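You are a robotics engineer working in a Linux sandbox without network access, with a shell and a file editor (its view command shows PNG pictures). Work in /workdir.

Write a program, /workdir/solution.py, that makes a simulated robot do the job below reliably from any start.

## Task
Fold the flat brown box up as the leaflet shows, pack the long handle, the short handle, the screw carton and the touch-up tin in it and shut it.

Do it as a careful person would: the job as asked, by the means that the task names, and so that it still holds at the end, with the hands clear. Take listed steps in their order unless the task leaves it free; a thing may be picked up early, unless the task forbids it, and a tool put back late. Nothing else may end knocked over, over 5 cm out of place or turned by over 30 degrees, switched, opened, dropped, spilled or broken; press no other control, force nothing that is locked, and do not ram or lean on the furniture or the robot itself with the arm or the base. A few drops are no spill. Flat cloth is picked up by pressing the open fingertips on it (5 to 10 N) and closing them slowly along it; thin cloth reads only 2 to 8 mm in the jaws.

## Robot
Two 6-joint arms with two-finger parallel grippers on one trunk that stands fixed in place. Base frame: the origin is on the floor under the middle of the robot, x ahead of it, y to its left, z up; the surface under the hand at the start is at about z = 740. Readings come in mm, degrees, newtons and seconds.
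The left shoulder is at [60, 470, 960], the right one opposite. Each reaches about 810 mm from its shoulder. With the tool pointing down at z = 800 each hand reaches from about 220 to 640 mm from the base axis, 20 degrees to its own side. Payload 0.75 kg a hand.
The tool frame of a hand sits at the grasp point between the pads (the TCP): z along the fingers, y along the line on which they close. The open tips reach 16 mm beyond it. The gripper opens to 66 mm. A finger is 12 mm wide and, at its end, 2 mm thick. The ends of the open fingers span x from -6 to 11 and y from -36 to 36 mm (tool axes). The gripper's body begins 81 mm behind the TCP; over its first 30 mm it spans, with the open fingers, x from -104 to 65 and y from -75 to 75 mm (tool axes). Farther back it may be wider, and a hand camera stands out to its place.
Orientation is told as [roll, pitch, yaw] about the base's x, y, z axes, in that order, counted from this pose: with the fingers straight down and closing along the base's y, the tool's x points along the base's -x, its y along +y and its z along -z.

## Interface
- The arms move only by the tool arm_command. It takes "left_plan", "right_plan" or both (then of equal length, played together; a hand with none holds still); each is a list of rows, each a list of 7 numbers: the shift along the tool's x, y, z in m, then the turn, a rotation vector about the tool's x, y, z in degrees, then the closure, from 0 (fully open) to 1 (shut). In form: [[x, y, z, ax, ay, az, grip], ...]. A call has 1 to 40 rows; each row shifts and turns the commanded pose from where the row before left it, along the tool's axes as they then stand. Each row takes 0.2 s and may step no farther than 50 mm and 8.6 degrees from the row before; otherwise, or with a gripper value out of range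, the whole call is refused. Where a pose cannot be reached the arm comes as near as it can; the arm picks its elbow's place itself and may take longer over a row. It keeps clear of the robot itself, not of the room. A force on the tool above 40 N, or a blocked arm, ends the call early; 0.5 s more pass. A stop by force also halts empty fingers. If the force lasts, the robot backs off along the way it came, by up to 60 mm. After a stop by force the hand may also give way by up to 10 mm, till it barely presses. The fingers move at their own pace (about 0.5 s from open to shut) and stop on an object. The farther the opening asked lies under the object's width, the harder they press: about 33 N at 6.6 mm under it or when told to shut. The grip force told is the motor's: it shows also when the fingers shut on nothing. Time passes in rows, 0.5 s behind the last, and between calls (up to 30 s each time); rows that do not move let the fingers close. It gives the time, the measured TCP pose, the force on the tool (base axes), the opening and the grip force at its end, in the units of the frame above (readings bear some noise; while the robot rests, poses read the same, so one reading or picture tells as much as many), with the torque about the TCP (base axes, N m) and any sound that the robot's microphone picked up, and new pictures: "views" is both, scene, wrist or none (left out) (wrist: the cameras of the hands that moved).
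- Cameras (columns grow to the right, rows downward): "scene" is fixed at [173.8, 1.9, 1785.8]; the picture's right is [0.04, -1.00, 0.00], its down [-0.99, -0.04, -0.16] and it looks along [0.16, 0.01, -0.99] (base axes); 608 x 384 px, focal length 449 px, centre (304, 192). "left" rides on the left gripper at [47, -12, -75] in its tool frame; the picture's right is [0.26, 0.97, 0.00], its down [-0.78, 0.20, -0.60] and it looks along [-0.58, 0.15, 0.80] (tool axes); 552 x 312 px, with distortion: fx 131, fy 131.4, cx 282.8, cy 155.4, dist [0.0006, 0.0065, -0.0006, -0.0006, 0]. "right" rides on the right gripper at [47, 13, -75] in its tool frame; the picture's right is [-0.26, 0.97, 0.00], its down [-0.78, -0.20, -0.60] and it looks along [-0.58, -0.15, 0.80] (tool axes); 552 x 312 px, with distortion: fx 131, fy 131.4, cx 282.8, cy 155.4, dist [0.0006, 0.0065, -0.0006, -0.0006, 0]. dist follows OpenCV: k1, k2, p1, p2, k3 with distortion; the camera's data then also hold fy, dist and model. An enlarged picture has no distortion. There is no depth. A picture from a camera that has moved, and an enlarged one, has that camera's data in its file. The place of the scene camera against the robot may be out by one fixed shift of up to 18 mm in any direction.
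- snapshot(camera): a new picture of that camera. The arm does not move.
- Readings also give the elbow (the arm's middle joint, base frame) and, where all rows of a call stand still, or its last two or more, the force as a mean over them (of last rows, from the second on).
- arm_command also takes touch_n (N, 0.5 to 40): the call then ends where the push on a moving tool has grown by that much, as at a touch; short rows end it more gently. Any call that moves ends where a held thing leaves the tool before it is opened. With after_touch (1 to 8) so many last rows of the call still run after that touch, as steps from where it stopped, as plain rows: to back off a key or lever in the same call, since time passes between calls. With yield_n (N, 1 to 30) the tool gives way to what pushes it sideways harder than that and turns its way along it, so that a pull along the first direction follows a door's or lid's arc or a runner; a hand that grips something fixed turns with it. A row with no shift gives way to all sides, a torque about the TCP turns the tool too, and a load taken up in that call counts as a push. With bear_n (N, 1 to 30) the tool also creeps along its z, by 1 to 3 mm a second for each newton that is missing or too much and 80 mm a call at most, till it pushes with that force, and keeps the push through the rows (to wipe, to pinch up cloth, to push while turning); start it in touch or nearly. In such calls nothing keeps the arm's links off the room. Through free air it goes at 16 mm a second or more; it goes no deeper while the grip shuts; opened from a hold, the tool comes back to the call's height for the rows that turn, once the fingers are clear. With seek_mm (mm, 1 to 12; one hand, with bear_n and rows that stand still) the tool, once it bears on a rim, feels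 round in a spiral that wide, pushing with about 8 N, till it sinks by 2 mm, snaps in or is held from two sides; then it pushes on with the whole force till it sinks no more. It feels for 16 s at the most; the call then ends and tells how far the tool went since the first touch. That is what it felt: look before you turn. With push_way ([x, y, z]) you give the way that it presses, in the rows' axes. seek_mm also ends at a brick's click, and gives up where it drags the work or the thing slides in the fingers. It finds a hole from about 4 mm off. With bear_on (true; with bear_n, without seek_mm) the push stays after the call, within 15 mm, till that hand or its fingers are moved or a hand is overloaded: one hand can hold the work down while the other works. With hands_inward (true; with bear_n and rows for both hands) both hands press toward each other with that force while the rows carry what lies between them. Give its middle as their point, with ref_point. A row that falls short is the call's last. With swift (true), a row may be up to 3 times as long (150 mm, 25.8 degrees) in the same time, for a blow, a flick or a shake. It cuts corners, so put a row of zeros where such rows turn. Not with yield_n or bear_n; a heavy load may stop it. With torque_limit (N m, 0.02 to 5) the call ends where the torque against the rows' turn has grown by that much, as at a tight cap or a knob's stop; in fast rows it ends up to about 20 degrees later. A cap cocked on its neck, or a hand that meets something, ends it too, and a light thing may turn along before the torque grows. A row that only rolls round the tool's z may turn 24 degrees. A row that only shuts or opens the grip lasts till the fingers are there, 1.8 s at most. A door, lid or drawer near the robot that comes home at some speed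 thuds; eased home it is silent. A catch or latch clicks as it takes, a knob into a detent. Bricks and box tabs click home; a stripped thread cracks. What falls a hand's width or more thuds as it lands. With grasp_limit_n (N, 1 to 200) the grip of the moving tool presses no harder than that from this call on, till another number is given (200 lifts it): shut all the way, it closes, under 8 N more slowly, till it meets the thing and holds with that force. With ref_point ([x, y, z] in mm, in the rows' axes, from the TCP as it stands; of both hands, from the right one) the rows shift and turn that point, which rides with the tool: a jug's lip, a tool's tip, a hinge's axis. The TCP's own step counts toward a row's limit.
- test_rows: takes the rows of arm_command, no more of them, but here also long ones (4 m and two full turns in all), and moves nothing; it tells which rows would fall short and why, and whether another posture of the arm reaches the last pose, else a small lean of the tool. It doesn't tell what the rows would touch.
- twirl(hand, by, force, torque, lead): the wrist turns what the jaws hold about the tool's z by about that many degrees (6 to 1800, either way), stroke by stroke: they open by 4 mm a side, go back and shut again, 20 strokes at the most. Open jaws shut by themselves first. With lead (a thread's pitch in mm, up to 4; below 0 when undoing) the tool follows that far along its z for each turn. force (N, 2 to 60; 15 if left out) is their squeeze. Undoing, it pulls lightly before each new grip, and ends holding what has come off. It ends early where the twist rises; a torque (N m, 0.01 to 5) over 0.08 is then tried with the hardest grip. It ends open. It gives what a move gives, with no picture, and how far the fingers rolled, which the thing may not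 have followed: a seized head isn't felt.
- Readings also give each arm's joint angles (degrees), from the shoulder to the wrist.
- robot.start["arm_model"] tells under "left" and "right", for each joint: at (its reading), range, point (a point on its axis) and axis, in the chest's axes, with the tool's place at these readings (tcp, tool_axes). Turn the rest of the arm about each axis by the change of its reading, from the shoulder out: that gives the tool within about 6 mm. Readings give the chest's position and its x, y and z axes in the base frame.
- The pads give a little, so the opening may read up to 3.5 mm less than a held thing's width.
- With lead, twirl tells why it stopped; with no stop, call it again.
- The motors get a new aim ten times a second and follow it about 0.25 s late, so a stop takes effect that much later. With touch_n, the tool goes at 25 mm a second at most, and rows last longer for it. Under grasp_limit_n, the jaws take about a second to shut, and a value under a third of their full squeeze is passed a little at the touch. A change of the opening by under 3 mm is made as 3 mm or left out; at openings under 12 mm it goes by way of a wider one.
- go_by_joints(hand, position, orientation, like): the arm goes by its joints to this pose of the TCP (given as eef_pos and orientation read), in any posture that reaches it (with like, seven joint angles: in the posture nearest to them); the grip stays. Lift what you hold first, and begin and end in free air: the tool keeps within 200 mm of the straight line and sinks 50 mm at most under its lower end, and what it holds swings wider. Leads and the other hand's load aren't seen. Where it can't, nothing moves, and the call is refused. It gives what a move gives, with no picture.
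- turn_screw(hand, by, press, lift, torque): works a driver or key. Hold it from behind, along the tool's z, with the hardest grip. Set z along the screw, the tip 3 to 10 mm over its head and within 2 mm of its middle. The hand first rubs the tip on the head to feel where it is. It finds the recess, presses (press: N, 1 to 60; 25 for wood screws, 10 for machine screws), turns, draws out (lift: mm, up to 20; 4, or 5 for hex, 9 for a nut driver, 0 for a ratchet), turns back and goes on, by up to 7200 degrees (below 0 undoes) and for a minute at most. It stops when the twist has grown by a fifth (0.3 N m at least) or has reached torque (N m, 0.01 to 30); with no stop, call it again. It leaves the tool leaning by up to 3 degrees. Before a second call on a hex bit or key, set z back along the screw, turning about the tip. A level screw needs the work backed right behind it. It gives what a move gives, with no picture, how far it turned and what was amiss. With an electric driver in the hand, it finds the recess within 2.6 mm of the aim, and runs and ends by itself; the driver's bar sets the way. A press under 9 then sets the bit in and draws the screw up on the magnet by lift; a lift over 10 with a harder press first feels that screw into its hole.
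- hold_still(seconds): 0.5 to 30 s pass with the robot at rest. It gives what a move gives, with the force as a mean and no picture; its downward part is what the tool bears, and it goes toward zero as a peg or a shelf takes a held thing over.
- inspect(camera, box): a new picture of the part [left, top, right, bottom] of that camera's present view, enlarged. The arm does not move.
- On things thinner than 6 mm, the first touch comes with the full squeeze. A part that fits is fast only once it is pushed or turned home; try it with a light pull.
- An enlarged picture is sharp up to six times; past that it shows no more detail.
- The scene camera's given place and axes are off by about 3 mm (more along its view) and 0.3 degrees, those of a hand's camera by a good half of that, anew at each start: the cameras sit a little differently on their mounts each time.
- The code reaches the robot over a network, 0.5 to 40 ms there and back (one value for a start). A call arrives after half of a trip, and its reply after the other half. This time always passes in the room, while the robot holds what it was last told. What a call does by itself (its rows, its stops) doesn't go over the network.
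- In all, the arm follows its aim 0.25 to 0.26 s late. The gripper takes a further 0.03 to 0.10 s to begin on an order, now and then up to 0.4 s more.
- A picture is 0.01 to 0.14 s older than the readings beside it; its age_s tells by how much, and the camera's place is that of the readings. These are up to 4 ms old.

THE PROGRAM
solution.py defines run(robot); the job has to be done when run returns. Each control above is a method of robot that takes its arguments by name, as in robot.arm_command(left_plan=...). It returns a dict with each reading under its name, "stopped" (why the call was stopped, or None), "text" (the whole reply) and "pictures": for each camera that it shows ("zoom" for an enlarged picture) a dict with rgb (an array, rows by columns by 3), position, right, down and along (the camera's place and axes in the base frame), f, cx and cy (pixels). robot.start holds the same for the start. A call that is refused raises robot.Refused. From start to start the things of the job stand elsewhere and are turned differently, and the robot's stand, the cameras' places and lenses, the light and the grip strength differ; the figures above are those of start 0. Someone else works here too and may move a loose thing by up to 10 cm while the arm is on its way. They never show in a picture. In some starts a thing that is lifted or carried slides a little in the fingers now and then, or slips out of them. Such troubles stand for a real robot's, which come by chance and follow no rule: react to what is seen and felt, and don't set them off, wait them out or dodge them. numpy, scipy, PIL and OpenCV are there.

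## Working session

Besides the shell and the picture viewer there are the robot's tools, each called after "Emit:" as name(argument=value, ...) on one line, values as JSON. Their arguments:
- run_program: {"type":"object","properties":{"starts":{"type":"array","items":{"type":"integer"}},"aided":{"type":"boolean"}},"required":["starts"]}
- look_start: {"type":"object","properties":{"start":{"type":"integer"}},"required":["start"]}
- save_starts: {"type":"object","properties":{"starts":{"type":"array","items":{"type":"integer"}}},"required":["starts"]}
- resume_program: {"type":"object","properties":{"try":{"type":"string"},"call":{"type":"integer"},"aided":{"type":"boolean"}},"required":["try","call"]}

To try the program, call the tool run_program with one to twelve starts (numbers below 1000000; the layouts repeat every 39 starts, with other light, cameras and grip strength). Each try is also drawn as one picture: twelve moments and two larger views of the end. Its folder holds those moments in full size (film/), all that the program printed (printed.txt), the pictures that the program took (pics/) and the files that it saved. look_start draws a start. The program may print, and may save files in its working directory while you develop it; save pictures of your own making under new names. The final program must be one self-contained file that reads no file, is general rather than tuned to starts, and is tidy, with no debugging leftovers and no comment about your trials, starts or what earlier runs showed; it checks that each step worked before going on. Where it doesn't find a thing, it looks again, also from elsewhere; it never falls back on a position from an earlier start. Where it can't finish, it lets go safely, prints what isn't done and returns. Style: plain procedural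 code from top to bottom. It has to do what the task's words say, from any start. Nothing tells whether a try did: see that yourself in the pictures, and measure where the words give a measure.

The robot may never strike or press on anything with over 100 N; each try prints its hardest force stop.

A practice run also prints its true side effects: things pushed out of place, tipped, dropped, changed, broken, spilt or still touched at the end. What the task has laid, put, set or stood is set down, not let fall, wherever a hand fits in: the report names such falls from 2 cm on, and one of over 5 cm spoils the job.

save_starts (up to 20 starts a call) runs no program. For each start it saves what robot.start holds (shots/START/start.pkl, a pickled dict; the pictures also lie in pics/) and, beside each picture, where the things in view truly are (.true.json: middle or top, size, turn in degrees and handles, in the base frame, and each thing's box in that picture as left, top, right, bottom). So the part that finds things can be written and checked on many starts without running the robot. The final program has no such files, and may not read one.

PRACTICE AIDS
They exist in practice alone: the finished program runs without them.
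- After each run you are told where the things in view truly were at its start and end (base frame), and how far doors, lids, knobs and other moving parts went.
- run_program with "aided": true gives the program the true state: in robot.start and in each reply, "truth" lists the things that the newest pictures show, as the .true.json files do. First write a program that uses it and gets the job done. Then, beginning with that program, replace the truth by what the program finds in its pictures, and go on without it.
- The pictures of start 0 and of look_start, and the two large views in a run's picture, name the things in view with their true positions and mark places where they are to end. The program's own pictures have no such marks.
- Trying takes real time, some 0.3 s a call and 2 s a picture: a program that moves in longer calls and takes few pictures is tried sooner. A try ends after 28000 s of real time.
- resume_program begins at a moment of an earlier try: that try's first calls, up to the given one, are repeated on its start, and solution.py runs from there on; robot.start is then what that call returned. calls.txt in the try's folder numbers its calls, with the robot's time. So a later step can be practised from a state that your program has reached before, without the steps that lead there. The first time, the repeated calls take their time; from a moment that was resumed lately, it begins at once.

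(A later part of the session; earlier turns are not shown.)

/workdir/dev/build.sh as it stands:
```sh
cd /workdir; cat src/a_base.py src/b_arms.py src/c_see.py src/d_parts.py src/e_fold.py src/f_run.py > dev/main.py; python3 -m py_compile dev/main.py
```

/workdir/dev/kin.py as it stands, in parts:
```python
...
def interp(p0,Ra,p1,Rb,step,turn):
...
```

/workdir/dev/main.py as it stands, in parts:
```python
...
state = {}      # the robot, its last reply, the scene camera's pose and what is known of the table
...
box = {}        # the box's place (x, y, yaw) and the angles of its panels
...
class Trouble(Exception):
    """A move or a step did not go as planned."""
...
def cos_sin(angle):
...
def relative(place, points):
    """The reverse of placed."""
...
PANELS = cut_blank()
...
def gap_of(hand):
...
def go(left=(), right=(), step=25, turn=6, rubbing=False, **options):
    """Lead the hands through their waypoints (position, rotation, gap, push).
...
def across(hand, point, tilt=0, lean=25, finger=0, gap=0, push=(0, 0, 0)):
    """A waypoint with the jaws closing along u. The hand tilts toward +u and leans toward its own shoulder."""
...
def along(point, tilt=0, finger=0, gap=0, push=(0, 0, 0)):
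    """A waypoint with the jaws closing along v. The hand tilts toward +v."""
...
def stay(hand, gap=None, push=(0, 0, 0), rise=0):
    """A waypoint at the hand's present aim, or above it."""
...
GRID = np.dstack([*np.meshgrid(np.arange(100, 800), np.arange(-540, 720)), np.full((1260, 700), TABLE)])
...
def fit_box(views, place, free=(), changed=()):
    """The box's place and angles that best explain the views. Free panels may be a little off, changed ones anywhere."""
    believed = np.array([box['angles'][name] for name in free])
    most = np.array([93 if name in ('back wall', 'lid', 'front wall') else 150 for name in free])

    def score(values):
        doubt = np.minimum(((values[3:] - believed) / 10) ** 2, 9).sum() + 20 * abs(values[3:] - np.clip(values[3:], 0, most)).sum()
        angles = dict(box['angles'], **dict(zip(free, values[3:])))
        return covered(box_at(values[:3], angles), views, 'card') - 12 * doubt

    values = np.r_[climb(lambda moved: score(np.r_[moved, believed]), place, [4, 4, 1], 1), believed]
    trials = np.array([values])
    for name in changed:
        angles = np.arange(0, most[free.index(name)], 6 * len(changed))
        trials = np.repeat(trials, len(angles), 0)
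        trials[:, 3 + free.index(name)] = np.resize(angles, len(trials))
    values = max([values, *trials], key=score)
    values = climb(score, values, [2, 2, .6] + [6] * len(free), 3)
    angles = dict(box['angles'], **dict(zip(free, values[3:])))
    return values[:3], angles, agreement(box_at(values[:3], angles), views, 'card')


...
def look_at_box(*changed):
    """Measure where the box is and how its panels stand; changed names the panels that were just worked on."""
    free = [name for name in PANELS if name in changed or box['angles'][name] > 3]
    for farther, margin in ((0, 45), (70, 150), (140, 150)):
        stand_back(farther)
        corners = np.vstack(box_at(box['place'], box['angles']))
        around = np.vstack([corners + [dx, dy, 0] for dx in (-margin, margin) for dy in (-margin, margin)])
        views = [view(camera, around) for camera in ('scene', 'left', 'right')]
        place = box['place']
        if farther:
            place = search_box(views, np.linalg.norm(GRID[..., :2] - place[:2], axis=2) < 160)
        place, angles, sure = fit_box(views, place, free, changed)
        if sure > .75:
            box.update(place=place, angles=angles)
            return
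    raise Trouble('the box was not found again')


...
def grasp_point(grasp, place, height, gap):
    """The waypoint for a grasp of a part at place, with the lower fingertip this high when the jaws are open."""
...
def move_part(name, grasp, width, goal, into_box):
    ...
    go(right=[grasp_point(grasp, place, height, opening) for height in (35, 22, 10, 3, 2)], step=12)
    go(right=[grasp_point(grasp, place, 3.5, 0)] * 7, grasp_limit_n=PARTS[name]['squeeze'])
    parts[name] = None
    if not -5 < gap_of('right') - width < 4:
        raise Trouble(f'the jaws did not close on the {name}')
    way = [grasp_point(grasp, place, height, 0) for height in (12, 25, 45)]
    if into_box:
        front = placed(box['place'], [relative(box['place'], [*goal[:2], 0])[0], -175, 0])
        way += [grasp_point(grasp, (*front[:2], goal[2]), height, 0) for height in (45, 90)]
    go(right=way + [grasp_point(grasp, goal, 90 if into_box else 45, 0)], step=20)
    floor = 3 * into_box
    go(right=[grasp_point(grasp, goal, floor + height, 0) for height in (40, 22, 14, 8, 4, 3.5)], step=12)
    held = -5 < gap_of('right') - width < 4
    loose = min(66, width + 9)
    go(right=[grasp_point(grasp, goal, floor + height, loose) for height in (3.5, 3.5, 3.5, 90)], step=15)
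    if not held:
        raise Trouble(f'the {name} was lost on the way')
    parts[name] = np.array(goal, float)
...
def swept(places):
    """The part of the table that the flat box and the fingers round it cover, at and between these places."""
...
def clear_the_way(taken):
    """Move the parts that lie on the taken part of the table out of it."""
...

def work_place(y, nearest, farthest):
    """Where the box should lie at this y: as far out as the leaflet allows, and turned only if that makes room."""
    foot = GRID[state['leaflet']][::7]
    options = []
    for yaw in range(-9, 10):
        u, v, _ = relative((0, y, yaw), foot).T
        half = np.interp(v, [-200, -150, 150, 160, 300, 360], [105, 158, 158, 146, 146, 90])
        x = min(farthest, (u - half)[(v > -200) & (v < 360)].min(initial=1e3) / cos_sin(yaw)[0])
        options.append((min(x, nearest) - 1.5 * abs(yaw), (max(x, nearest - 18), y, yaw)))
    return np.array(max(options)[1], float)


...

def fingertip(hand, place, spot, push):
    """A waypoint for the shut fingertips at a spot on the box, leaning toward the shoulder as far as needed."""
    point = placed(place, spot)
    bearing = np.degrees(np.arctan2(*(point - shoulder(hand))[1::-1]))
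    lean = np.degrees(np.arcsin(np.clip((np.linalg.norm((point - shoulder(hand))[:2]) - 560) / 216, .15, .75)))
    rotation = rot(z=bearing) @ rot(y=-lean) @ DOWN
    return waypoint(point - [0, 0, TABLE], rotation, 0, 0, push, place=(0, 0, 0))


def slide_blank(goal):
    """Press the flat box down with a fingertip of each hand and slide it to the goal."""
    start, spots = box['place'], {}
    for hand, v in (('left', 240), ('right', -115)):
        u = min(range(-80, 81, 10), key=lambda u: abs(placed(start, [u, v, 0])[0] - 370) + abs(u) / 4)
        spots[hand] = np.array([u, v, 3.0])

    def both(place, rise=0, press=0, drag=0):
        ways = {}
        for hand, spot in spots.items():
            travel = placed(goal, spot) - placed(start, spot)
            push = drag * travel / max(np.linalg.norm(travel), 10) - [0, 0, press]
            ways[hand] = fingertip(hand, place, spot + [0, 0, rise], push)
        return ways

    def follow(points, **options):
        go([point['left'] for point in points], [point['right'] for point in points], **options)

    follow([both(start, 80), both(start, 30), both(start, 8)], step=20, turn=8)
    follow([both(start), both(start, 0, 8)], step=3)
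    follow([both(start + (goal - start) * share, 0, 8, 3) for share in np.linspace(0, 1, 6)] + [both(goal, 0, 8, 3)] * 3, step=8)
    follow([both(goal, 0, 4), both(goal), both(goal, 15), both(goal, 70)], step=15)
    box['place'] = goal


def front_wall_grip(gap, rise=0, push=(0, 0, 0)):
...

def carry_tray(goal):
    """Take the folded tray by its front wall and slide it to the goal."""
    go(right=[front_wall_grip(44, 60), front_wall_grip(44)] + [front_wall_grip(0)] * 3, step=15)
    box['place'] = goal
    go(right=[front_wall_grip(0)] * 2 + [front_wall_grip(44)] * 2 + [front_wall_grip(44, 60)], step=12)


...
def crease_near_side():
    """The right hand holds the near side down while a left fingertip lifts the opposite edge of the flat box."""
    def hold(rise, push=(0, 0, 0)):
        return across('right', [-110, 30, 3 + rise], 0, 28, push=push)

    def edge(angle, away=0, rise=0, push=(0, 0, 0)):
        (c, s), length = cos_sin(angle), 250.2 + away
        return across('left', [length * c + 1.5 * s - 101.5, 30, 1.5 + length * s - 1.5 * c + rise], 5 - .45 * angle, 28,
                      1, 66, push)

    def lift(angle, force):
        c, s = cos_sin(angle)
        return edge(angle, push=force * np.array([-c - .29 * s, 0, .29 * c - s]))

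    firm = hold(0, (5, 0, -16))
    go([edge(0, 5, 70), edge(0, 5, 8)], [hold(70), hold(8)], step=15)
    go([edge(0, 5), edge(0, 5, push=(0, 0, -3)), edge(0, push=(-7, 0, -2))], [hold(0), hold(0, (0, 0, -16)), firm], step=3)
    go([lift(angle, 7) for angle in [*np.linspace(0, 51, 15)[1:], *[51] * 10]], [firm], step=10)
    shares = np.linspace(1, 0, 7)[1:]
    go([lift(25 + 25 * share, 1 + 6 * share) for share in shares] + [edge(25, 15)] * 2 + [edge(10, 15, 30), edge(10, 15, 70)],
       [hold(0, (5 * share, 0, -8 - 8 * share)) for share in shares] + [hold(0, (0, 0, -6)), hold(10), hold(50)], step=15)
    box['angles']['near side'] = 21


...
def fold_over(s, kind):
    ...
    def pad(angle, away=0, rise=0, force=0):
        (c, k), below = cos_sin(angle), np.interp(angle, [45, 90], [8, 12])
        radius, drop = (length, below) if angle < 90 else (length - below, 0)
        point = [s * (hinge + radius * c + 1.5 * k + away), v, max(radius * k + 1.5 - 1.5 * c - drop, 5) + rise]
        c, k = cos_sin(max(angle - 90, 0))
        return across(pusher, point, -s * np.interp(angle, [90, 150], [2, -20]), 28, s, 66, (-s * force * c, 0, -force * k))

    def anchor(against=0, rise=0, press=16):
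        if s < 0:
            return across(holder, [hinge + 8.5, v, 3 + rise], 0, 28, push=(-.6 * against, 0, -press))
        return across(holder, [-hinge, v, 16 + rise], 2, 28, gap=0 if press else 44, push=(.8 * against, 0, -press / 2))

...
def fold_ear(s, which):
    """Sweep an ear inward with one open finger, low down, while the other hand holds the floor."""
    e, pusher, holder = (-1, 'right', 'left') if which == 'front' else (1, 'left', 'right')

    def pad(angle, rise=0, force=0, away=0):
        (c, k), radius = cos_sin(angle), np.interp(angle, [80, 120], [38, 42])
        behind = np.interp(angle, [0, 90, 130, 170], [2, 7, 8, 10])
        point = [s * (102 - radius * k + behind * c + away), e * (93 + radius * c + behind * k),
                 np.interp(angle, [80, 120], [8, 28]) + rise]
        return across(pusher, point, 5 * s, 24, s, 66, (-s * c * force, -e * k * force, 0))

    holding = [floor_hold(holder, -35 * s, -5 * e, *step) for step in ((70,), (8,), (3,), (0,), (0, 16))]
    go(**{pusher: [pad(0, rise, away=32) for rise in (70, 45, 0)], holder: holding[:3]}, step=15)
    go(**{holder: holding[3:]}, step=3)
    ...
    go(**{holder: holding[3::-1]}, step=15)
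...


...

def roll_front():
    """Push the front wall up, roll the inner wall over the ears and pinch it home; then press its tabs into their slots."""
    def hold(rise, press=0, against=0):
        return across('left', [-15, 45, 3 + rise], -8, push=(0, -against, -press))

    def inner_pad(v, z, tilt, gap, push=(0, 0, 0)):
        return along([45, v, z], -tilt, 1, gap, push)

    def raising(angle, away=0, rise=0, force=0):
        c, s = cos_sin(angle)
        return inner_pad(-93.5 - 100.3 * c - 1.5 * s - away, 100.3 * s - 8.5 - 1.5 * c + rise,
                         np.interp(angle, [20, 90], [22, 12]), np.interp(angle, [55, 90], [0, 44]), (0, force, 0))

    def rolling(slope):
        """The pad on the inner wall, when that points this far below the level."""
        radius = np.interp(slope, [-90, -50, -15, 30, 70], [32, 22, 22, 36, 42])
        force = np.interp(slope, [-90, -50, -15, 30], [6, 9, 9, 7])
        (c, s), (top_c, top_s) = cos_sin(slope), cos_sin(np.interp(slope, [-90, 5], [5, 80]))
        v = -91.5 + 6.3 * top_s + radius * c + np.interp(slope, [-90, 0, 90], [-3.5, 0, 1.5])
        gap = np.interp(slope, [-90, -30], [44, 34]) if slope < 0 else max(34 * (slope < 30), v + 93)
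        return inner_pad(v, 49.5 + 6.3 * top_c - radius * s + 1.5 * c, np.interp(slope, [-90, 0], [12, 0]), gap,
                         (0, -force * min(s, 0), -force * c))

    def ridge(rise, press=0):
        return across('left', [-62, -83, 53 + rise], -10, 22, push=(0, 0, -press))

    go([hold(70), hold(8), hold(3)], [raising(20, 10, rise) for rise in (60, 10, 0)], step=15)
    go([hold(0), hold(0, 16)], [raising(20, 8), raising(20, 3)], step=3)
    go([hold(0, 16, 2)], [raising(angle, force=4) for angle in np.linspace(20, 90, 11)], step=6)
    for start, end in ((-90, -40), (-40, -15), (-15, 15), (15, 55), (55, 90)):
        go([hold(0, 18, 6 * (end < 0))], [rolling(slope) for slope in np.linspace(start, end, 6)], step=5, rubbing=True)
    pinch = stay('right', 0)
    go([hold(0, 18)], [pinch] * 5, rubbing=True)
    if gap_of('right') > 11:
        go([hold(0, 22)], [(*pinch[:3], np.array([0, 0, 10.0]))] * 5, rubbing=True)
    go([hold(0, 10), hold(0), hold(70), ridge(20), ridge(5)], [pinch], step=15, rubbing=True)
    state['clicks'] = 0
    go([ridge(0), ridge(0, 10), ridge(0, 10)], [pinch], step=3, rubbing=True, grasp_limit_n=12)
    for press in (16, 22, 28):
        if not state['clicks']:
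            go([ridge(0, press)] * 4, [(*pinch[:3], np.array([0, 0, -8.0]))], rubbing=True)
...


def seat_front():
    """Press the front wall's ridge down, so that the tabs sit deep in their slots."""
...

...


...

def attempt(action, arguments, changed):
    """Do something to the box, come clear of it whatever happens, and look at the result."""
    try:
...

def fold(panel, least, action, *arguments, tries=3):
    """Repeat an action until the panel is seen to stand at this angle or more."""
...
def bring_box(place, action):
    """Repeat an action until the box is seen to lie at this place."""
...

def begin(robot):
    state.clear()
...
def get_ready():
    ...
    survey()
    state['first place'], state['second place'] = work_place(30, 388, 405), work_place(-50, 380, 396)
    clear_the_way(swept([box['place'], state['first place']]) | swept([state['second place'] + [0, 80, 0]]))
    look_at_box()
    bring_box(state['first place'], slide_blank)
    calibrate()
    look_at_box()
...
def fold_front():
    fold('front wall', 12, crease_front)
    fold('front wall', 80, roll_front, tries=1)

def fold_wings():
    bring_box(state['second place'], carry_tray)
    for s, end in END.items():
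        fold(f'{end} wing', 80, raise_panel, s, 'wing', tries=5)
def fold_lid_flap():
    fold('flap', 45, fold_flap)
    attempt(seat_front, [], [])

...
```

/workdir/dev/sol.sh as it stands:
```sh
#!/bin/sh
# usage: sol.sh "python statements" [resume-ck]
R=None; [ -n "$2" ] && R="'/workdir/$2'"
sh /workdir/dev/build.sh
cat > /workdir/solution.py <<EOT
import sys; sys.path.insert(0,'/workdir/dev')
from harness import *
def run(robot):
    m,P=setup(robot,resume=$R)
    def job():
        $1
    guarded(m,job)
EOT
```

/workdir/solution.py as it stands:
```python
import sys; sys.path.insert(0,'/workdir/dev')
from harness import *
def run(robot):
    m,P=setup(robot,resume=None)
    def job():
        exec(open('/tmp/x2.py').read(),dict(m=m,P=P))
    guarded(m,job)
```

```bash
cd /workdir && cat > dev/ed.py <<'EOF'
def sub(path, old, new):
    s=open(path).read()
    assert old in s, (path, old[:70])
    open(path,'w').write(s.replace(old,new,1))
def between(path, start, end, new):
    s=open(path).read(); i=s.index(start); j=s.index(end,i+1) if end else len(s)
    open(path,'w').write(s[:i]+new+s[j:])
A,B,C,D,E,F=['/workdir/src/'+n+'.py' for n in 'a_base b_arms c_see d_parts e_fold f_run'.split()]
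EOF
PYTHONPATH=dev python3 - <<'EOF'
from ed import *
between(E,'def work_place(','def fingertip(','''def room_beyond(place):
    """How much farther out than this place the box and the fingers round it could lie and not meet the leaflet."""
    u, v, _ = relative(place, GRID[state['leaflet']][::7]).T
    half = np.interp(v, [-200, -150, 150, 160, 300, 360], [105, 158, 158, 146, 146, 90])
    return (u - half)[(v > -200) & (v < 360)].min(initial=1e3)


def work_place(y):
    """Where the box should lie at this y: between the trunk and the leaflet, and turned only if that makes room."""
    def merit(place):
        return 3 * min(room_beyond(place), 0) + min(place[0], 386) + place[0] / 10 - 1.2 * abs(place[2])

    return np.array(max(((x, y, yaw) for x in range(370, 397, 2) for yaw in range(-9, 10)), key=merit), float)


def off_place():
    """Whether the box lies too far from its work place to be worked on."""
    place, goal = box['place'], box['work place']
    return ((abs(place - goal) > [13, 25, 5]).any() or place[0] < 367
            or room_beyond(place) < min(room_beyond(goal), 0) - 4)


''')
sub(E,'''def slide_blank(goal):
    """Press the flat box down with a fingertip of each hand and slide it to the goal."""
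    start, spots = box['place'], {}
    for hand, v in (('left', 240), ('right', -115)):''','''def slide_blank():
    """Press the box down with a fingertip of each hand and slide it to its work place."""
    start, goal, spots = box['place'], box['work place'], {}
    for hand, v in (('left', 240), ('right', -115 if box['angles']['front wall'] < 5 else -35)):''')
sub(E,'''def carry_tray(goal):
    """Take the folded tray by its front wall and slide it to the goal."""''','''def carry_tray():
    """Take the folded tray by its front wall and slide it to its work place."""''')
sub(E,'''    box['place'] = goal
    go(right=[front_wall_grip(0)] * 2''','''    box['place'] = box['work place']
    go(right=[front_wall_grip(0)] * 2''')
sub(E,"across('right', [-110, 30, 3 + rise], 0, 28, push=push)","across('right', [-110, 30, 3 + rise], 2, 28, push=push)")
sub(E,"[hold(0), hold(0, (0, 0, -16)), firm], step=3)","[hold(0), hold(0, (4, 0, -16)), firm], step=3)")
sub(E,'''        c, k = cos_sin(max(angle - 90, 0))
        return across(pusher, point, -s * np.interp(angle, [90, 150], [2, -20]), 28, s, 66, (-s * force * c, 0, -force * k))
''','''        c, k = cos_sin(max(angle - 90, 0))
        lean = np.interp(angle, [25, 70], [5, 28]) if s < 0 else 28     # upright, the gripper passes over the trunk
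        return across(pusher, point, -s * np.interp(angle, [90, 150], [2, -20]), lean, s, 66,
                      (-s * force * c, 0, -force * k))
''')
sub(E,"push=(.8 * against, 0, -press / 2)","push=(.55 * against, 0, -press / 2)")
sub(E,"pad(0, rise, away=32)","pad(0, rise, away=38)")
between(E,'def roll_front():','def seat_front():','''def roll_front():
    """Push the front wall up, roll the inner wall over the ears and pinch it home; then press its tabs into their slots."""
    def hold(rise, press=0, against=0):
        return across('left', [-15, 45, 3 + rise], -8, push=(0, -against, -press))

    def inner_pad(v, z, tilt, gap, push=(0, 0, 0)):
        return along([45, v, z], -tilt, 1, gap, push)

    def raising(angle, away=0, rise=0, force=0):
        c, s = cos_sin(angle)
        return inner_pad(-93.5 - 100.3 * c - 1.5 * s - away, 100.3 * s - 8.5 - 1.5 * c + rise,
                         np.interp(angle, [20, 90], [22, 12]), np.interp(angle, [55, 90], [0, 44]), (0, force, 0))

    def backing(angle, away=0, rise=0, force=0):
        c, s = cos_sin(angle)
        return along([45, -93 - 38 * c - away, 38 * s + rise], -30, -1, 58, (0, force, 0))

    def rolling(slope):
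        """The pad on the inner wall, when that points this far below the level; far out, so that both hinges bend."""
        radius = np.interp(slope, [-90, 0, 70], [36, 37, 43])
        force = np.interp(slope, [-90, -50, 30], [4.5, 6, 6.5])
        (c, s), (top_c, top_s) = cos_sin(slope), cos_sin(np.interp(slope, [-90, 5], [5, 60]))
        v = -91.5 + 6.3 * top_s + radius * c + np.interp(slope, [-90, 0, 90], [-3.5, 0, 1.5])
        gap = max(44, v + 101) if slope < 15 else v + 93
        return inner_pad(v, 49.5 + 6.3 * top_c - radius * s + 1.5 * c, np.interp(slope, [-90, 0], [12, 0]), gap,
                         (0, -force * min(s, 0), -force * c))

    def pinch(tilt=0, press=0):
        return along([45, -88, 9], tilt, push=(0, 0, -press))

    def ridge(rise, press=0):
        return across('left', [-62, -83, 53 + rise], -10, 22, push=(0, 0, -press))

    start = box['angles']['front wall']
    rolled = box['angles']['wall top'] + box['angles']['inner wall'] > 50
    lift = backing if rolled else raising
    go([hold(70), hold(8), hold(3)], [lift(start - 2, 10, rise) for rise in (60, 10, 0)], step=15)
    go([hold(0), hold(0, 16)], [lift(start - 2, 8), lift(start - 2, 3)], step=3)
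    go([hold(0, 16, 2)], [lift(angle, force=4) for angle in np.linspace(start - 2, 90, 11)], step=6)
    box['angles'].update({'front wall': 52, 'wall top': 45, 'inner wall': 40})
    for first, last in ((-90, -40), (-40, -15), (-15, 15), (15, 55), (55, 90))[3 * rolled:]:
        go([hold(0, 16, 5 * (last < 0))], [rolling(slope) for slope in np.linspace(first, last, 6)], step=5, rubbing=True)
    go(right=[pinch()] * 5, step=5, rubbing=True)
    for _ in range(3):
        if gap_of('right') > 11:        # the tabs have stuck on the floor: rocking the jaws lifts them
            go(right=[pinch(8), pinch(-20), pinch(-20), pinch(), pinch(), pinch()], turn=4, rubbing=True)
    go([hold(0, 10), hold(0), hold(70), ridge(20), ridge(5)], step=15, rubbing=True)
    state['clicks'] = 0
    go([ridge(0), ridge(0, 10), ridge(0, 10)], [pinch()], step=3, rubbing=True, grasp_limit_n=12)
    for press in (16, 22, 28):
        if not state['clicks']:
            go([ridge(0, press)] * 4, [pinch(0, 8)], rubbing=True)
    if state['clicks']:
        box['angles'].update({'front wall': 90, 'wall top': 80, 'inner wall': 100})
    go([ridge(0), ridge(30), ridge(70)], [pinch()], rubbing=True)
    go(right=[stay('right', 50), stay('right', 50), stay('right', 50, rise=70)], grasp_limit_n=200)


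''')
sub(C,'''    most = np.array([93 if name in ('back wall', 'lid', 'front wall') else 150 for name in free])

    def score(values):
        doubt = np.minimum(((values[3:] - believed) / 10) ** 2, 9).sum() + 20 * abs(values[3:] - np.clip(values[3:], 0, most)).sum()
''','''    least = np.array([-45 if name.endswith(' ear') else 0 for name in free])
    most = np.array([93 if name in ('back wall', 'lid', 'front wall') else 150 for name in free])

    def score(values):
        beyond = values[3:] - np.clip(values[3:], least, most)
        doubt = np.minimum(((values[3:] - believed) / 10) ** 2, 9).sum() + 20 * abs(beyond).sum()
''')
sub(C,'''    free = [name for name in PANELS if name in changed or box['angles'][name] > 3]
''','''    free = [name for name, (parent, *_) in PANELS.items()
            if name in changed or box['angles'][name] > 3 or name.endswith(' ear') and box['angles'][parent] > 30]
''')
between(F,'def fold(panel','def begin(','''def bring_box():
    """Slide the box to its work place, unless it is seen to lie there."""
    for _ in range(3):
        if off_place():
            attempt(carry_tray if box['angles']['front wall'] > 80 else slide_blank)


def fold(panel, least, action, *arguments, tries=3):
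    """Repeat an action until the panel is seen to stand at this angle or more."""
    for _ in range(tries):
        if box['angles'][panel] < least:
            bring_box()
            attempt(action, arguments, [panel])
    if box['angles'][panel] < least:
        raise Trouble(f'the {panel} stays at {box["angles"][panel]:.0f} degrees')


''')
sub(F,"def attempt(action, arguments, changed):","def attempt(action, arguments=(), changed=()):")
sub(F,'''    state['first place'], state['second place'] = work_place(30, 388, 405), work_place(-50, 380, 396)
    clear_the_way(swept([box['place'], state['first place']]) | swept([state['second place'] + [0, 80, 0]]))
    look_at_box()
    bring_box(state['first place'], slide_blank)
''','''    box['work place'] = work_place(30)
    clear_the_way(swept([box['place'], box['work place']]) | swept([work_place(-50) + [0, 80, 0]]))
    look_at_box()
    bring_box()
''')
sub(F,"    bring_box(state['second place'], carry_tray)\n","    box['work place'] = work_place(-50)\n")
sub(F,"roll_front, tries=1)","roll_front)")
sub(F,"attempt(seat_front, [], [])","attempt(seat_front)")
sub(D,"for height in (45, 90)]\n    go(right=way + [grasp_point(grasp, goal, 90 if into_box else 45, 0)], step=20)","for height in (45, 82)]\n    go(right=way + [grasp_point(grasp, goal, 82 if into_box else 45, 0)], step=20)")
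EOF
sh dev/build.sh; cat dev/dry2.py | head -60; grep -n "look_at_box" runs/062_start18/out.txt | tail -4 | cut -c1-200; grep -n "look_at_box" runs/062_start5/out.txt | tail -3 | cut -c1-200;  ls runs/062_start18/ck* runs/062_start5/ck* | tr '\n' ' '
```

```text
"kinematic dry run of main.py with perception replaced by bookkeeping"
import sys,pickle,json,types; sys.path.insert(0,'/workdir/dev')
from harness import *
def dry(i,verbose=False):
    import cv2; cv2.setNumThreads(1)
    m=load_main(); st=pickle.load(open(f'/workdir/shots/{i}/start.pkl','rb')); T={}
    for c in('scene','left','right'):
        for t in json.load(open(f'/workdir/shots/{i}/pics/000_{c}.true.json'))['things']: T[t['name']]=t
    n=[0]; held=[0]
    def reply(**kw):
        r=dict(st,text='',stopped=None); n[0]+=1
        for h in m.SIDE:
            if 'joints' in m.arms.get(h,{}):
                p,R=m.forward(h,m.arms[h]['joints']); r[h+'_eef_pos']=list(p)
                from scipy.spatial.transform import Rotation as Rot
                r[h+'_orientation']=list(Rot.from_matrix(R@m.DOWN).as_euler('xyz',degrees=True)); r[h+'_finger_gap']=max(m.arms[h]['gap'],held[0])
        for k in('left_plan','right_plan'):
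            for row in kw.get(k,[]): assert np.linalg.norm(row[:3])<.05 and np.linalg.norm(row[3:6])<8.6,row
        return r
    rob=types.SimpleNamespace(start=st,arm_command=reply,go_by_joints=reply,test_rows=lambda **k:{'text':''},Refused=KeyError)
    b=T['flat brown box']; truth={k:np.array([*T[k]['centre'][:2],T[k]['yaw']]) for k in m.PARTS if k in T}
    def find_blank(): m.box['place']=np.array([*b['centre'][:2],b['yaw']])
    def calibrate(higher=0):
        m.go(**{hand: [m.viewpoint(hand,330,s*380,230,0)] for hand, s in m.SIDE.items()})
        x, y = np.clip(m.box['place'][0], 340, 420), m.box['place'][1]
        m.photograph_blank('left', (x, max(y, 10)), higher); m.photograph_blank('right', (x - 20, np.clip(y - 70, -60, 30)), higher); return True
    def survey():
        for x, y, lean in ((400, -430, 5), (420, -270, 15)):
            m.go(right=[m.waypoint([x, y, 250], m.rot(x=lean) @ m.rot(z=90) @ m.DOWN, gap=66, place=(0, 0, 0))] * 2, turn=8)
        for k in m.parts: m.parts[k]=truth[k].copy()
        m.state['bare']=(m.GRID[...,0]>250)&(m.GRID[...,1]>-400); m.state['leaflet']=m.GRID[...,0]>max(540,b['centre'][0]+170)
    mp=m.move_part
    def move_part(name,grasp,width,goal,into):
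        held[0]=width; R=grasp[2]; print(f"  {name[:5]}{f(m.parts[name])}->{f(goal)} lean{np.degrees(np.arccos(-R[2,2])):.0f} o{grasp[3]} w{width}",end='') if verbose or not into else None
        mp(name,grasp,width,goal,into); truth[name]=np.array(goal); held[0]=0
    m.find_blank,m.calibrate,m.survey,m.move_part=find_blank,calibrate,survey,move_part
    m.look_at_box=lambda *a:m.stand_back(); m.look_at_part=lambda n:None; m.locate_mount=lambda h:None
    print(i,end=' '); m.print=lambda *a:print('|',*a,traceback.format_exc().split('File')[-4:-2] if verbose else '',end=' '); m.run(rob); print(n[0])
for i in sys.argv[1:]:
    if i!='v': dry(int(i),'v' in sys.argv)
142:# 176 look_at_box 1s [398.0 37.4 6.0] err[4.3 0.9 -0.2] nS82/86 nfe87/80 nbe97/93 sure 0.99
148:# 184 look_at_box 1s [403.0 31.2 -1.1] err[4.0 0.7 0.1] fS83/85 nfe87/77 fbe97/100 sure 0.99
154:# 192 look_at_box 1s [405.8 29.2 -0.8] err[1.8 1.0 0.2] nS85/87 F16/18 nfe86/76 nbe77/93 sure 0.99
179:# 218 look_at_box 1s [407.8 29.2 -0.3] err[1.9 1.7 0.3] F52/74 T56/0 I34/0 nfe87/70 ffe82/71 nbe77/93 fbe96/104 sure 0.89
157:# 195 look_at_box 1s [418.4 51.8 -1.5] err[1.0 5.5 0.4] fS85/87 ffe78/70 fbe97/93 sure 0.99
163:# 203 look_at_box 1s [419.7 51.0 -1.8] err[0.8 4.4 0.5] nS85/86 F16/24 ffe77/70 sure 0.94
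179:# 219 look_at_box 1s [424.9 98.8 2.0] err[0.3 5.1 -0.4] fS88/91 F50/74 T43/0 ffe86/71 sure 0.93
runs/062_start18/ck110.pkl runs/062_start18/ck118.pkl runs/062_start18/ck132.pkl runs/062_start18/ck141.pkl runs/062_start18/ck150.pkl runs/062_start18/ck159.pkl runs/062_start18/ck168.pkl runs/062_start18/ck176.pkl runs/062_start18/ck184.pkl runs/062_start18/ck192.pkl runs/062_start18/ck218.pkl runs/062_start18/ck23.pkl runs/062_start18/ck28.pkl runs/062_start18/ck50.pkl runs/062_start18/ck58.pkl runs/062_start18/ck66.pkl runs/062_start18/ck84.pkl runs/062_start18/ck88.pkl runs/062_start18/ck96.pkl runs/062_start5/ck107.pkl runs/062_start5/ck121.pkl runs/062_start5/ck129.pkl runs/062_start5/ck143.pkl runs/062_start5/ck152.pkl runs/062_start5/ck161.pkl runs/062_start5/ck170.pkl runs/062_start5/ck179.pkl runs/062_start5/ck187.pkl runs/062_start5/ck195.pkl runs/062_start5/ck203.pkl runs/062_start5/ck219.pkl runs/062_start5/ck23.pkl runs/062_start5/ck28.pkl runs/062_start5/ck69.pkl runs/062_start5/ck77.pkl runs/062_start5/ck95.pkl runs/062_start5/ck99.pkl 
```

```bash
cd /workdir && for r in 062_start13 062_start26 062_start18 062_start5; do echo $r; grep -E "nbe=|fbe=" runs/$r/out.txt | awk '{s=$1" "$2; for(i=3;i<=NF;i++) if($i ~ /^[nf]be=/) s=s" "$i; printf "%s; ", s}'; echo; done; sed -i "s/r=dict(st,text='',stopped=None)/r=dict(st,text='',stopped=None,heard='click')/" dev/dry2.py; sh dev/sol.sh "m.box['work place']=m.state['first place']; P.film='scene'; m.attempt(m.roll_front,[],['front wall'])" runs/062_start18/ck192.pkl
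```

```text
062_start13
136 fold_over nbe=-12; 137 fold_over nbe=-27; 138 fold_over nbe=-10; 157 fold_over fbe=-3; 158 fold_over fbe=-23; 159 fold_over fbe=-43; 160 fold_over fbe=-21; 186 fold_ear nbe=156; 187 fold_ear nbe=85; 195 fold_ear fbe=154; 196 fold_ear fbe=84; 203 pinch_back_ear nbe=172; 204 pinch_back_ear nbe=97; 211 pinch_back_ear fbe=172; 212 pinch_back_ear fbe=97; 218 crease_front nbe=93; 220 crease_front nbe=89; 374 tuck_flap nbe=96; 377 tuck_flap nbe=89 fbe=89; 
062_start26
118 fold_over nbe=-3; 119 fold_over nbe=-13; 120 fold_over nbe=-27; 121 fold_over nbe=-10; 139 fold_over fbe=-3; 141 fold_over fbe=-20; 142 fold_over fbe=-34; 143 fold_over fbe=-15; 169 fold_ear nbe=155; 170 fold_ear nbe=84; 178 fold_ear fbe=153; 179 fold_ear fbe=84; 186 pinch_back_ear nbe=172; 187 pinch_back_ear nbe=97; 194 pinch_back_ear fbe=172; 195 pinch_back_ear fbe=97; 202 crease_front nbe=95; 203 crease_front nbe=90; 375 tuck_flap nbe=96; 381 tuck_flap fbe=95; 
062_start18
103 fold_over nbe=-14; 104 fold_over nbe=-30; 105 fold_over nbe=-12; 125 fold_over fbe=-6; 126 fold_over fbe=-18; 127 fold_over fbe=-5; 153 fold_ear nbe=154; 154 fold_ear nbe=84; 162 fold_ear fbe=150; 163 fold_ear fbe=83; 170 pinch_back_ear nbe=172; 171 pinch_back_ear nbe=97; 178 pinch_back_ear fbe=172; 179 pinch_back_ear fbe=97; 185 crease_front nbe=90; 186 crease_front nbe=88; 187 crease_front nbe=73; 188 crease_front nbe=77; 
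062_start5
113 fold_over nbe=-2; 114 fold_over nbe=-13; 115 fold_over nbe=-28; 116 fold_over nbe=-10; 134 fold_over fbe=-2; 136 fold_over fbe=-24; 137 fold_over fbe=-75; 138 fold_over fbe=-36; 153 fold_ear fbe=-30; 154 fold_ear fbe=-27; 164 fold_ear nbe=163; 165 fold_ear nbe=89; 173 fold_ear fbe=152; 174 fold_ear fbe=83; 181 pinch_back_ear nbe=172; 182 pinch_back_ear nbe=99; 189 pinch_back_ear fbe=172; 190 pinch_back_ear fbe=97; 199 crease_front nbe=97; 
```

Emit:
resume_program(try="062_start18", call=192, aided=true)

```text
start 18: the program ran to its end; ended at 520 s after 25 calls; force stops 0; side effects: none; picture: runs/065_start18/film.png
truly, at the start (base frame, mm): flat brown box middle [304.0, 153.0, 741.0], turned -11.0 degrees; long handle middle [267.0, -125.0, 748.0], turned 8.0 degrees; flat brown box inside top [304.0, 155.0, 743.0], turned -11.0 degrees; short handle middle [291.0, -326.0, 748.0], turned 33.0 degrees; screw carton middle [489.0, -243.0, 750.0], turned 50.0 degrees; touch-up tin middle [490.0, -171.0, 751.0], turned -97.0 degrees; flat brown box front wall middle [283.0, 40.0, 741.0], turned to -0.0 degrees (shut 90.0, open 0.0); flat brown box wall top middle [277.0, 13.0, 741.0], turned to -0.0 degrees (shut 90.0, open 0.0); flat brown box inner wall middle [272.0, -14.0, 741.0], turned to 0.0 degrees (shut 90.0, open 0.0); flat brown box left front ear middle [159.0, 61.0, 741.0], turned to -0.0 degrees (shut 90.0, open 0.0); flat brown box right front ear middle [406.0, 14.0, 741.0], turned to -0.0 degrees (shut 90.0, open 0.0); flat brown box left side middle [181.0, 177.0, 741.0], turned to 0.0 degrees (shut 90.0, open 0.0); flat brown box right side middle [428.0, 130.0, 741.0], turned to 0.0 degrees (shut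 90.0, open 0.0); flat brown box back wall middle [326.0, 267.0, 741.0], turned to -0.0 degrees (shut 90.0, open 0.0); flat brown box left back ear middle [202.0, 290.0, 741.0], turned to 0.0 degrees (shut 90.0, open 0.0); flat brown box right back ear middle [449.0, 243.0, 741.0], turned to 0.0 degrees (shut 90.0, open 0.0)
truly, at the end (base frame, mm): flat brown box middle [403.0, 28.0, 741.0], turned 0.0 degrees; long handle middle [417.0, -284.0, 748.0], turned 135.0 degrees; flat brown box inside top [403.0, 30.0, 743.0], turned 0.0 degrees; short handle middle [291.0, -326.0, 748.0], turned 33.0 degrees; screw carton middle [489.0, -243.0, 750.0], turned 50.0 degrees; touch-up tin middle [312.0, -234.0, 751.0], turned 173.0 degrees; flat brown box wall top middle [402.0, -60.0, 790.0], turned to 86.5 degrees (shut 90.0, open 0.0); flat brown box front wall middle [402.0, -64.0, 766.0], turned to 89.4 degrees (shut 90.0, open 0.0); flat brown box inner wall middle [402.0, -56.0, 766.0], turned to 92.6 degrees (shut 90.0, open 0.0); flat brown box lid middle [404.0, 255.0, 742.0], turned to -1.3 degrees (shut 90.0, open 0.0); flat brown box left front ear middle [330.0, -60.0, 766.0], turned to 89.6 degrees (shut 90.0, open 0.0); flat brown box right front ear middle [475.0, -61.0, 766.0], turned to 89.6 degrees (shut 90.0, open 0.0); flat brown box lid flap middle [405.0, 361.0, 742.0], turned to 0.0 degrees (shut 90.0, open 0.0); flat brown box left lid wing middle [289.0, 258.0, 743.0], turned to 1.3 degrees (shut 90.0, open 0.0); flat brown box back wall middle [404.0, 144.0, 742.0], turned to 1.3 degrees (shut 90.0, open 0.0); flat brown box right lid wing middle [520.0, 257.0, 743.0], turned to 1.0 degrees (shut 90.0, open 0.0)
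truly, parts that move: flat brown box front wall turns from 90 (shut) to 0 (open) degrees: -0 at the start, -0 to 91.6 on the way, 89.4 at the end; flat brown box wall top turns from 90 (shut) to 0 (open) degrees: -0 at the start, -0 to 97.3 on the way, 86.5 at the end; flat brown box inner wall turns from 90 (shut) to 0 (open) degrees: 0 at the start, 0 to 109.1 on the way, 92.6 at the end; flat brown box left front ear turns from 90 (shut) to 0 (open) degrees: -0 at the start, -29.7 to 159.6 on the way, 89.6 at the end; flat brown box right front ear turns from 90 (shut) to 0 (open) degrees: -0 at the start, -17.9 to 149.1 on the way, 89.6 at the end; flat brown box left side turns from 90 (shut) to 0 (open) degrees: 0 at the start, 0 to 149.2 on the way, 89.1 at the end; flat brown box right side turns from 90 (shut) to 0 (open) degrees: 0 at the start, -0.4 to 144.6 on the way, 89.1 at the end; flat brown box back wall turns from 90 (shut) to 0 (open) degrees: -0 at the start, -0 to 16.7 on the way, 1.3 at the end
```

```bash
cd /workdir && cut -c1-190 runs/065_start18/out.txt
```

```text
193 roll_front  L[-18 51 23]e[-1 6 -0]F[-1 3 4]g0 R[48 -207 33]e[-0 -1 -0]F[2 2 4]g0 F=16 nfe=86 ffe=80 nS=85 fS=83 B=2 nbe=77 fbe=97
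194 roll_front  L[-18 50 20]e[-0 6 -0]F[-1 3 24]g0 R[47 -200 33]e[-1 -1 -0]F[-7 -6 2]g0 
195 roll_front  L[-18 50 20]e[-0 6 -0]F[-4 8 26]g0 R[46 -116 106]e[-2 4 3]F[-9 -9 1]g44 F=86 T=8 I=7 nfe=89 ffe=89 fS=80
196 roll_front  L[-18 50 20]e[-0 5 -0]F[-4 11 23]g0 R[45 -82 93]e[-3 3 -1]F[-8 -10 4]g44 F=92 T=37 I=13 nfe=105 ffe=97
197 roll_front  L[-18 49 20]e[-0 5 -1]F[-3 11 24]g0 R[45 -76 76]e[-3 1 -4]F[-7 -9 5]g50 T=51 I=27 nfe=98 fS=82
198 roll_front  L[-17 49 20]e[0 5 -1]F[-2 4 28]g0 R[45 -72 57]e[-3 -1 -3]F[-12 -12 8]g45 T=73 I=30 nfe=96 nS=87 fS=87
#! 199 roll_front  L[-17 49 20]e[0 4 -0]F[-1 1 5]g0 R[46 -80 28]e[-2 -3 -8]F[-10 -10 -2]g31 T=97 I=51 nfe=92 ffe=92 nS=90 fS=90 stopped in row 10 (right hand): the held thing left the tool; 
200 roll_front  L[-17 49 20]e[0 4 -1]F[-3 9 25]g0 R[46 -80 28]e[-2 -3 -7]F[9 7 -1]g31 
201 roll_front  L[-17 49 20]e[0 4 -0]F[-4 9 26]g0 R[47 -85 28]e[-1 4 2]F[12 16 0]g22 F=89 I=62 nfe=90 ffe=90
202 roll_front  l[-17 49 20]e[1 4 -0]F[-3 9 26]g0 R[47 -85 28]e[-1 3 3]F[-5 -2 1]g22 
203 roll_front  l[-17 48 20]e[1 4 -1]F[-2 8 27]g0 R[48 -86 29]e[0 2 4]F[-10 -11 8]g20 T=89 I=74
204 roll_front  l[-17 48 20]e[1 3 -1]F[-1 8 27]g0 R[50 -88 28]e[2 0 3]F[-10 -11 7]g18 T=81 I=86 nS=89 fS=89
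205 roll_front  l[-17 48 20]e[1 3 -1]F[1 6 27]g0 R[50 -89 24]e[2 -1 -1]F[-11 -13 4]g15 T=74 I=97
206 roll_front  L[-68 -81 67]e[-3 4 -8]F[-2 6 3]g0 r[50 -89 24]e[2 -1 -1]F[1 -2 6]g10 T=69 I=109
207 roll_front  L[-67 -82 66]e[-2 2 -4]F[2 -1 17]g0 R[51 -89 24]e[3 -1 -1]F[-4 -6 4]g9 T=79 I=101
208 roll_front  L[-67 -82 66]e[-2 2 -5]F[1 -1 23]g0 R[51 -90 23]e[3 -2 -2]F[2 1 12]g9 T=86 I=94 heard: click, click
209 roll_front  L[-68 -85 137]e[-3 -0 -4]F[-0 1 -5]g0 R[49 -89 23]e[1 -1 -2]F[12 10 0]g9 
210 roll_front  l[-67 -85 138]e[-2 -1 -2]F[0 0 -5]g0 R[46 -90 91]e[-2 -2 -4]F[-0 -1 -4]g50 I=93
211 stand_back  L[-3 228 234]e[0 -3 -4]F[9 -3 -0]g66 R[3 -172 235]e[0 1 -2]F[8 4 0]g64 
212 swing  l[-4 231 234]e[-1 -0 -4]F[-2 0 -1]g66 r[2 -172 236]e[0 1 -2]F[9 5 0]g64 
213 swing  l[-4 231 234]e[-1 -0 -4]F[1 -0 2]g66 r[3 -174 235]e[0 -1 -3]F[-2 -1 2]g64 
214 stand_back  L[-4 231 234]e[-1 -0 -4]F[-0 -0 -2]g66 R[3 -172 236]e[0 1 -2]F[3 2 0]g64 
# 217 look_at_box 1s [406.8 29.2 -0.3] err[2.2 0.7 0.3] nS89/92 fS89/92 F89/88 T86/77 I93/100 nfe90/76 ffe90/86 nbe77/93 fbe97/103 sure 0.99
```

```bash
cd /workdir
PYTHONPATH=dev python3 - <<'EOF'
from ed import *
sub(E,'''    for _ in range(3):
        if gap_of('right') > 11:  ''','''    for _ in range(7):
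        if gap_of('right') > 12:  ''')
EOF
sh dev/sol.sh "m.box['work place']=m.state['first place']; m.box['angles'].update({'front wall': 52, 'wall top': 45, 'inner wall': 40}); m.look_at_box('front wall'); P.film='scene'; m.attempt(m.roll_front,[],['front wall'])" runs/062_start18/ck218.pkl
```

```text
(no output)
```

Emit:
resume_program(try="062_start18", call=218, aided=true)

```text
start 18: the program ran to its end; ended at 545 s after 20 calls; force stops 1, the hardest at 46 N; side effects: none; picture: runs/066_start18/film.png
truly, at the start (base frame, mm): flat brown box middle [304.0, 153.0, 741.0], turned -11.0 degrees; long handle middle [267.0, -125.0, 748.0], turned 8.0 degrees; flat brown box inside top [304.0, 155.0, 743.0], turned -11.0 degrees; short handle middle [291.0, -326.0, 748.0], turned 33.0 degrees; screw carton middle [489.0, -243.0, 750.0], turned 50.0 degrees; touch-up tin middle [490.0, -171.0, 751.0], turned -97.0 degrees; flat brown box front wall middle [283.0, 40.0, 741.0], turned to -0.0 degrees (shut 90.0, open 0.0); flat brown box wall top middle [277.0, 13.0, 741.0], turned to -0.0 degrees (shut 90.0, open 0.0); flat brown box inner wall middle [272.0, -14.0, 741.0], turned to 0.0 degrees (shut 90.0, open 0.0); flat brown box left front ear middle [159.0, 61.0, 741.0], turned to -0.0 degrees (shut 90.0, open 0.0); flat brown box right front ear middle [406.0, 14.0, 741.0], turned to -0.0 degrees (shut 90.0, open 0.0); flat brown box left side middle [181.0, 177.0, 741.0], turned to 0.0 degrees (shut 90.0, open 0.0); flat brown box right side middle [428.0, 130.0, 741.0], turned to 0.0 degrees (shut 90.0, open 0.0); flat brown box back wall middle [326.0, 267.0, 741.0], turned to -0.0 degrees (shut 90.0, open 0.0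); flat brown box left back ear middle [202.0, 290.0, 741.0], turned to 0.0 degrees (shut 90.0, open 0.0); flat brown box right back ear middle [449.0, 243.0, 741.0], turned to 0.0 degrees (shut 90.0, open 0.0)
truly, at the end (base frame, mm): flat brown box middle [405.0, 30.0, 741.0], turned 0.0 degrees; long handle middle [417.0, -284.0, 748.0], turned 135.0 degrees; flat brown box inside top [405.0, 31.0, 743.0], turned 0.0 degrees; short handle middle [291.0, -326.0, 748.0], turned 33.0 degrees; screw carton middle [489.0, -243.0, 750.0], turned 50.0 degrees; touch-up tin middle [312.0, -234.0, 751.0], turned 173.0 degrees; flat brown box wall top middle [405.0, -59.0, 790.0], turned to 84.5 degrees (shut 90.0, open 0.0); flat brown box front wall middle [405.0, -62.0, 766.0], turned to 89.4 degrees (shut 90.0, open 0.0); flat brown box inner wall middle [405.0, -55.0, 767.0], turned to 94.6 degrees (shut 90.0, open 0.0); flat brown box lid middle [405.0, 256.0, 743.0], turned to -1.2 degrees (shut 90.0, open 0.0); flat brown box left front ear middle [332.0, -59.0, 766.0], turned to 89.6 degrees (shut 90.0, open 0.0); flat brown box right front ear middle [478.0, -59.0, 766.0], turned to 89.6 degrees (shut 90.0, open 0.0); flat brown box lid flap middle [405.0, 362.0, 744.0], turned to 0.2 degrees (shut 90.0, open 0.0); flat brown box right lid wing middle [520.0, 259.0, 743.0], turned to 0.7 degrees (shut 90.0, open 0.0); flat brown box back wall middle [405.0, 145.0, 742.0], turned to 1.4 degrees (shut 90.0, open 0.0); flat brown box left lid wing middle [289.0, 259.0, 743.0], turned to 1.3 degrees (shut 90.0, open 0.0)
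truly, parts that move: flat brown box front wall turns from 90 (shut) to 0 (open) degrees: -0 at the start, -0 to 91.5 on the way, 89.4 at the end; flat brown box wall top turns from 90 (shut) to 0 (open) degrees: -0 at the start, -0 to 98.1 on the way, 84.5 at the end; flat brown box inner wall turns from 90 (shut) to 0 (open) degrees: 0 at the start, 0 to 109.3 on the way, 94.6 at the end; flat brown box left front ear turns from 90 (shut) to 0 (open) degrees: -0 at the start, -0 to 104.5 on the way, 89.6 at the end; flat brown box right front ear turns from 90 (shut) to 0 (open) degrees: -0 at the start, -0 to 102.6 on the way, 89.6 at the end; flat brown box left side turns from 90 (shut) to 0 (open) degrees: 0 at the start, 0 to 90.5 on the way, 89 at the end; flat brown box right side turns from 90 (shut) to 0 (open) degrees: 0 at the start, 0 to 90.5 on the way, 89 at the end; flat brown box back wall turns from 90 (shut) to 0 (open) degrees: -0 at the start, -0 to 5.8 on the way, 1.4 at the end
```

```bash
cd /workdir && cut -c1-170 runs/066_start18/out.txt | grep -v -E 'stand_back|swing'
```

```text
# 222 look_at_box 1s [408.3 29.4 -0.3] err[4.2 1.8 0.1] nS85/86 fS83/86 F52/52 T56/44 I34/45 nfe87/68 ffe82/71 nbe77/93 fbe96/106 sure 0.97
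223 roll_front  L[-16 45 24]e[1 -0 1]F[1 -1 3]g0 R[48 -110 57]e[0 -0 -0]F[0 0 3]g58 F=49
224 roll_front  L[-16 45 20]e[1 0 -1]F[5 -3 22]g0 R[47 -105 56]e[-1 -1 -1]F[-7 -6 2]g58 
225 roll_front  L[-16 45 20]e[1 0 -1]F[3 1 23]g0 R[46 -76 66]e[-2 -0 -0]F[-12 -14 4]g59 F=91 T=50 nfe=96 ffe=103
226 roll_front  L[-16 45 20]e[2 1 -1]F[3 -3 26]g0 R[47 -80 27]e[-1 -3 -8]F[8 8 3]g32 F=88 T=92 I=59 nfe=90 ffe=90 nS=89 fS=89
227 roll_front  L[-16 45 20]e[2 1 -1]F[2 -2 25]g0 R[47 -85 27]e[-1 3 1]F[12 14 -4]g17 T=80 I=88
228 roll_front  l[-16 45 20]e[2 1 -1]F[3 -2 25]g0 R[48 -86 27]e[-0 2 2]F[-4 -4 -4]g16 T=77 I=92
229 roll_front  l[-16 45 20]e[2 1 -1]F[4 -4 24]g0 R[47 -89 26]e[-1 -1 1]F[-3 -5 7]g8 F=90 T=71 I=109
230 roll_front  L[-66 -82 72]e[-1 3 -3]F[-0 3 3]g0 r[48 -88 26]e[-0 -0 1]F[-2 -3 6]g8 
231 roll_front  L[-66 -82 68]e[-1 3 -3]F[-3 8 16]g0 R[48 -88 26]e[-0 -0 1]F[-2 -1 4]g8 
232 roll_front  L[-66 -81 67]e[-1 3 -4]F[-0 5 21]g0 R[48 -88 24]e[-0 -0 -1]F[-7 -8 13]g9 T=85 I=96 heard: click, click
233 roll_front  L[-66 -84 141]e[-1 -0 0]F[0 1 -5]g0 R[48 -88 25]e[0 0 -0]F[6 6 -4]g9 
234 roll_front  l[-66 -85 142]e[-1 -0 1]F[-0 1 -4]g0 R[48 -87 93]e[-0 1 -2]F[-0 -1 -4]g50 
# 238 look_at_box 1s [408.8 30.9 0.2] err[3.7 1.0 0.1] nS89/92 fS89/91 F89/89 T84/79 I95/100 nfe90/68 ffe90/69 nbe77/93 fbe96/105 sure 0.99
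```

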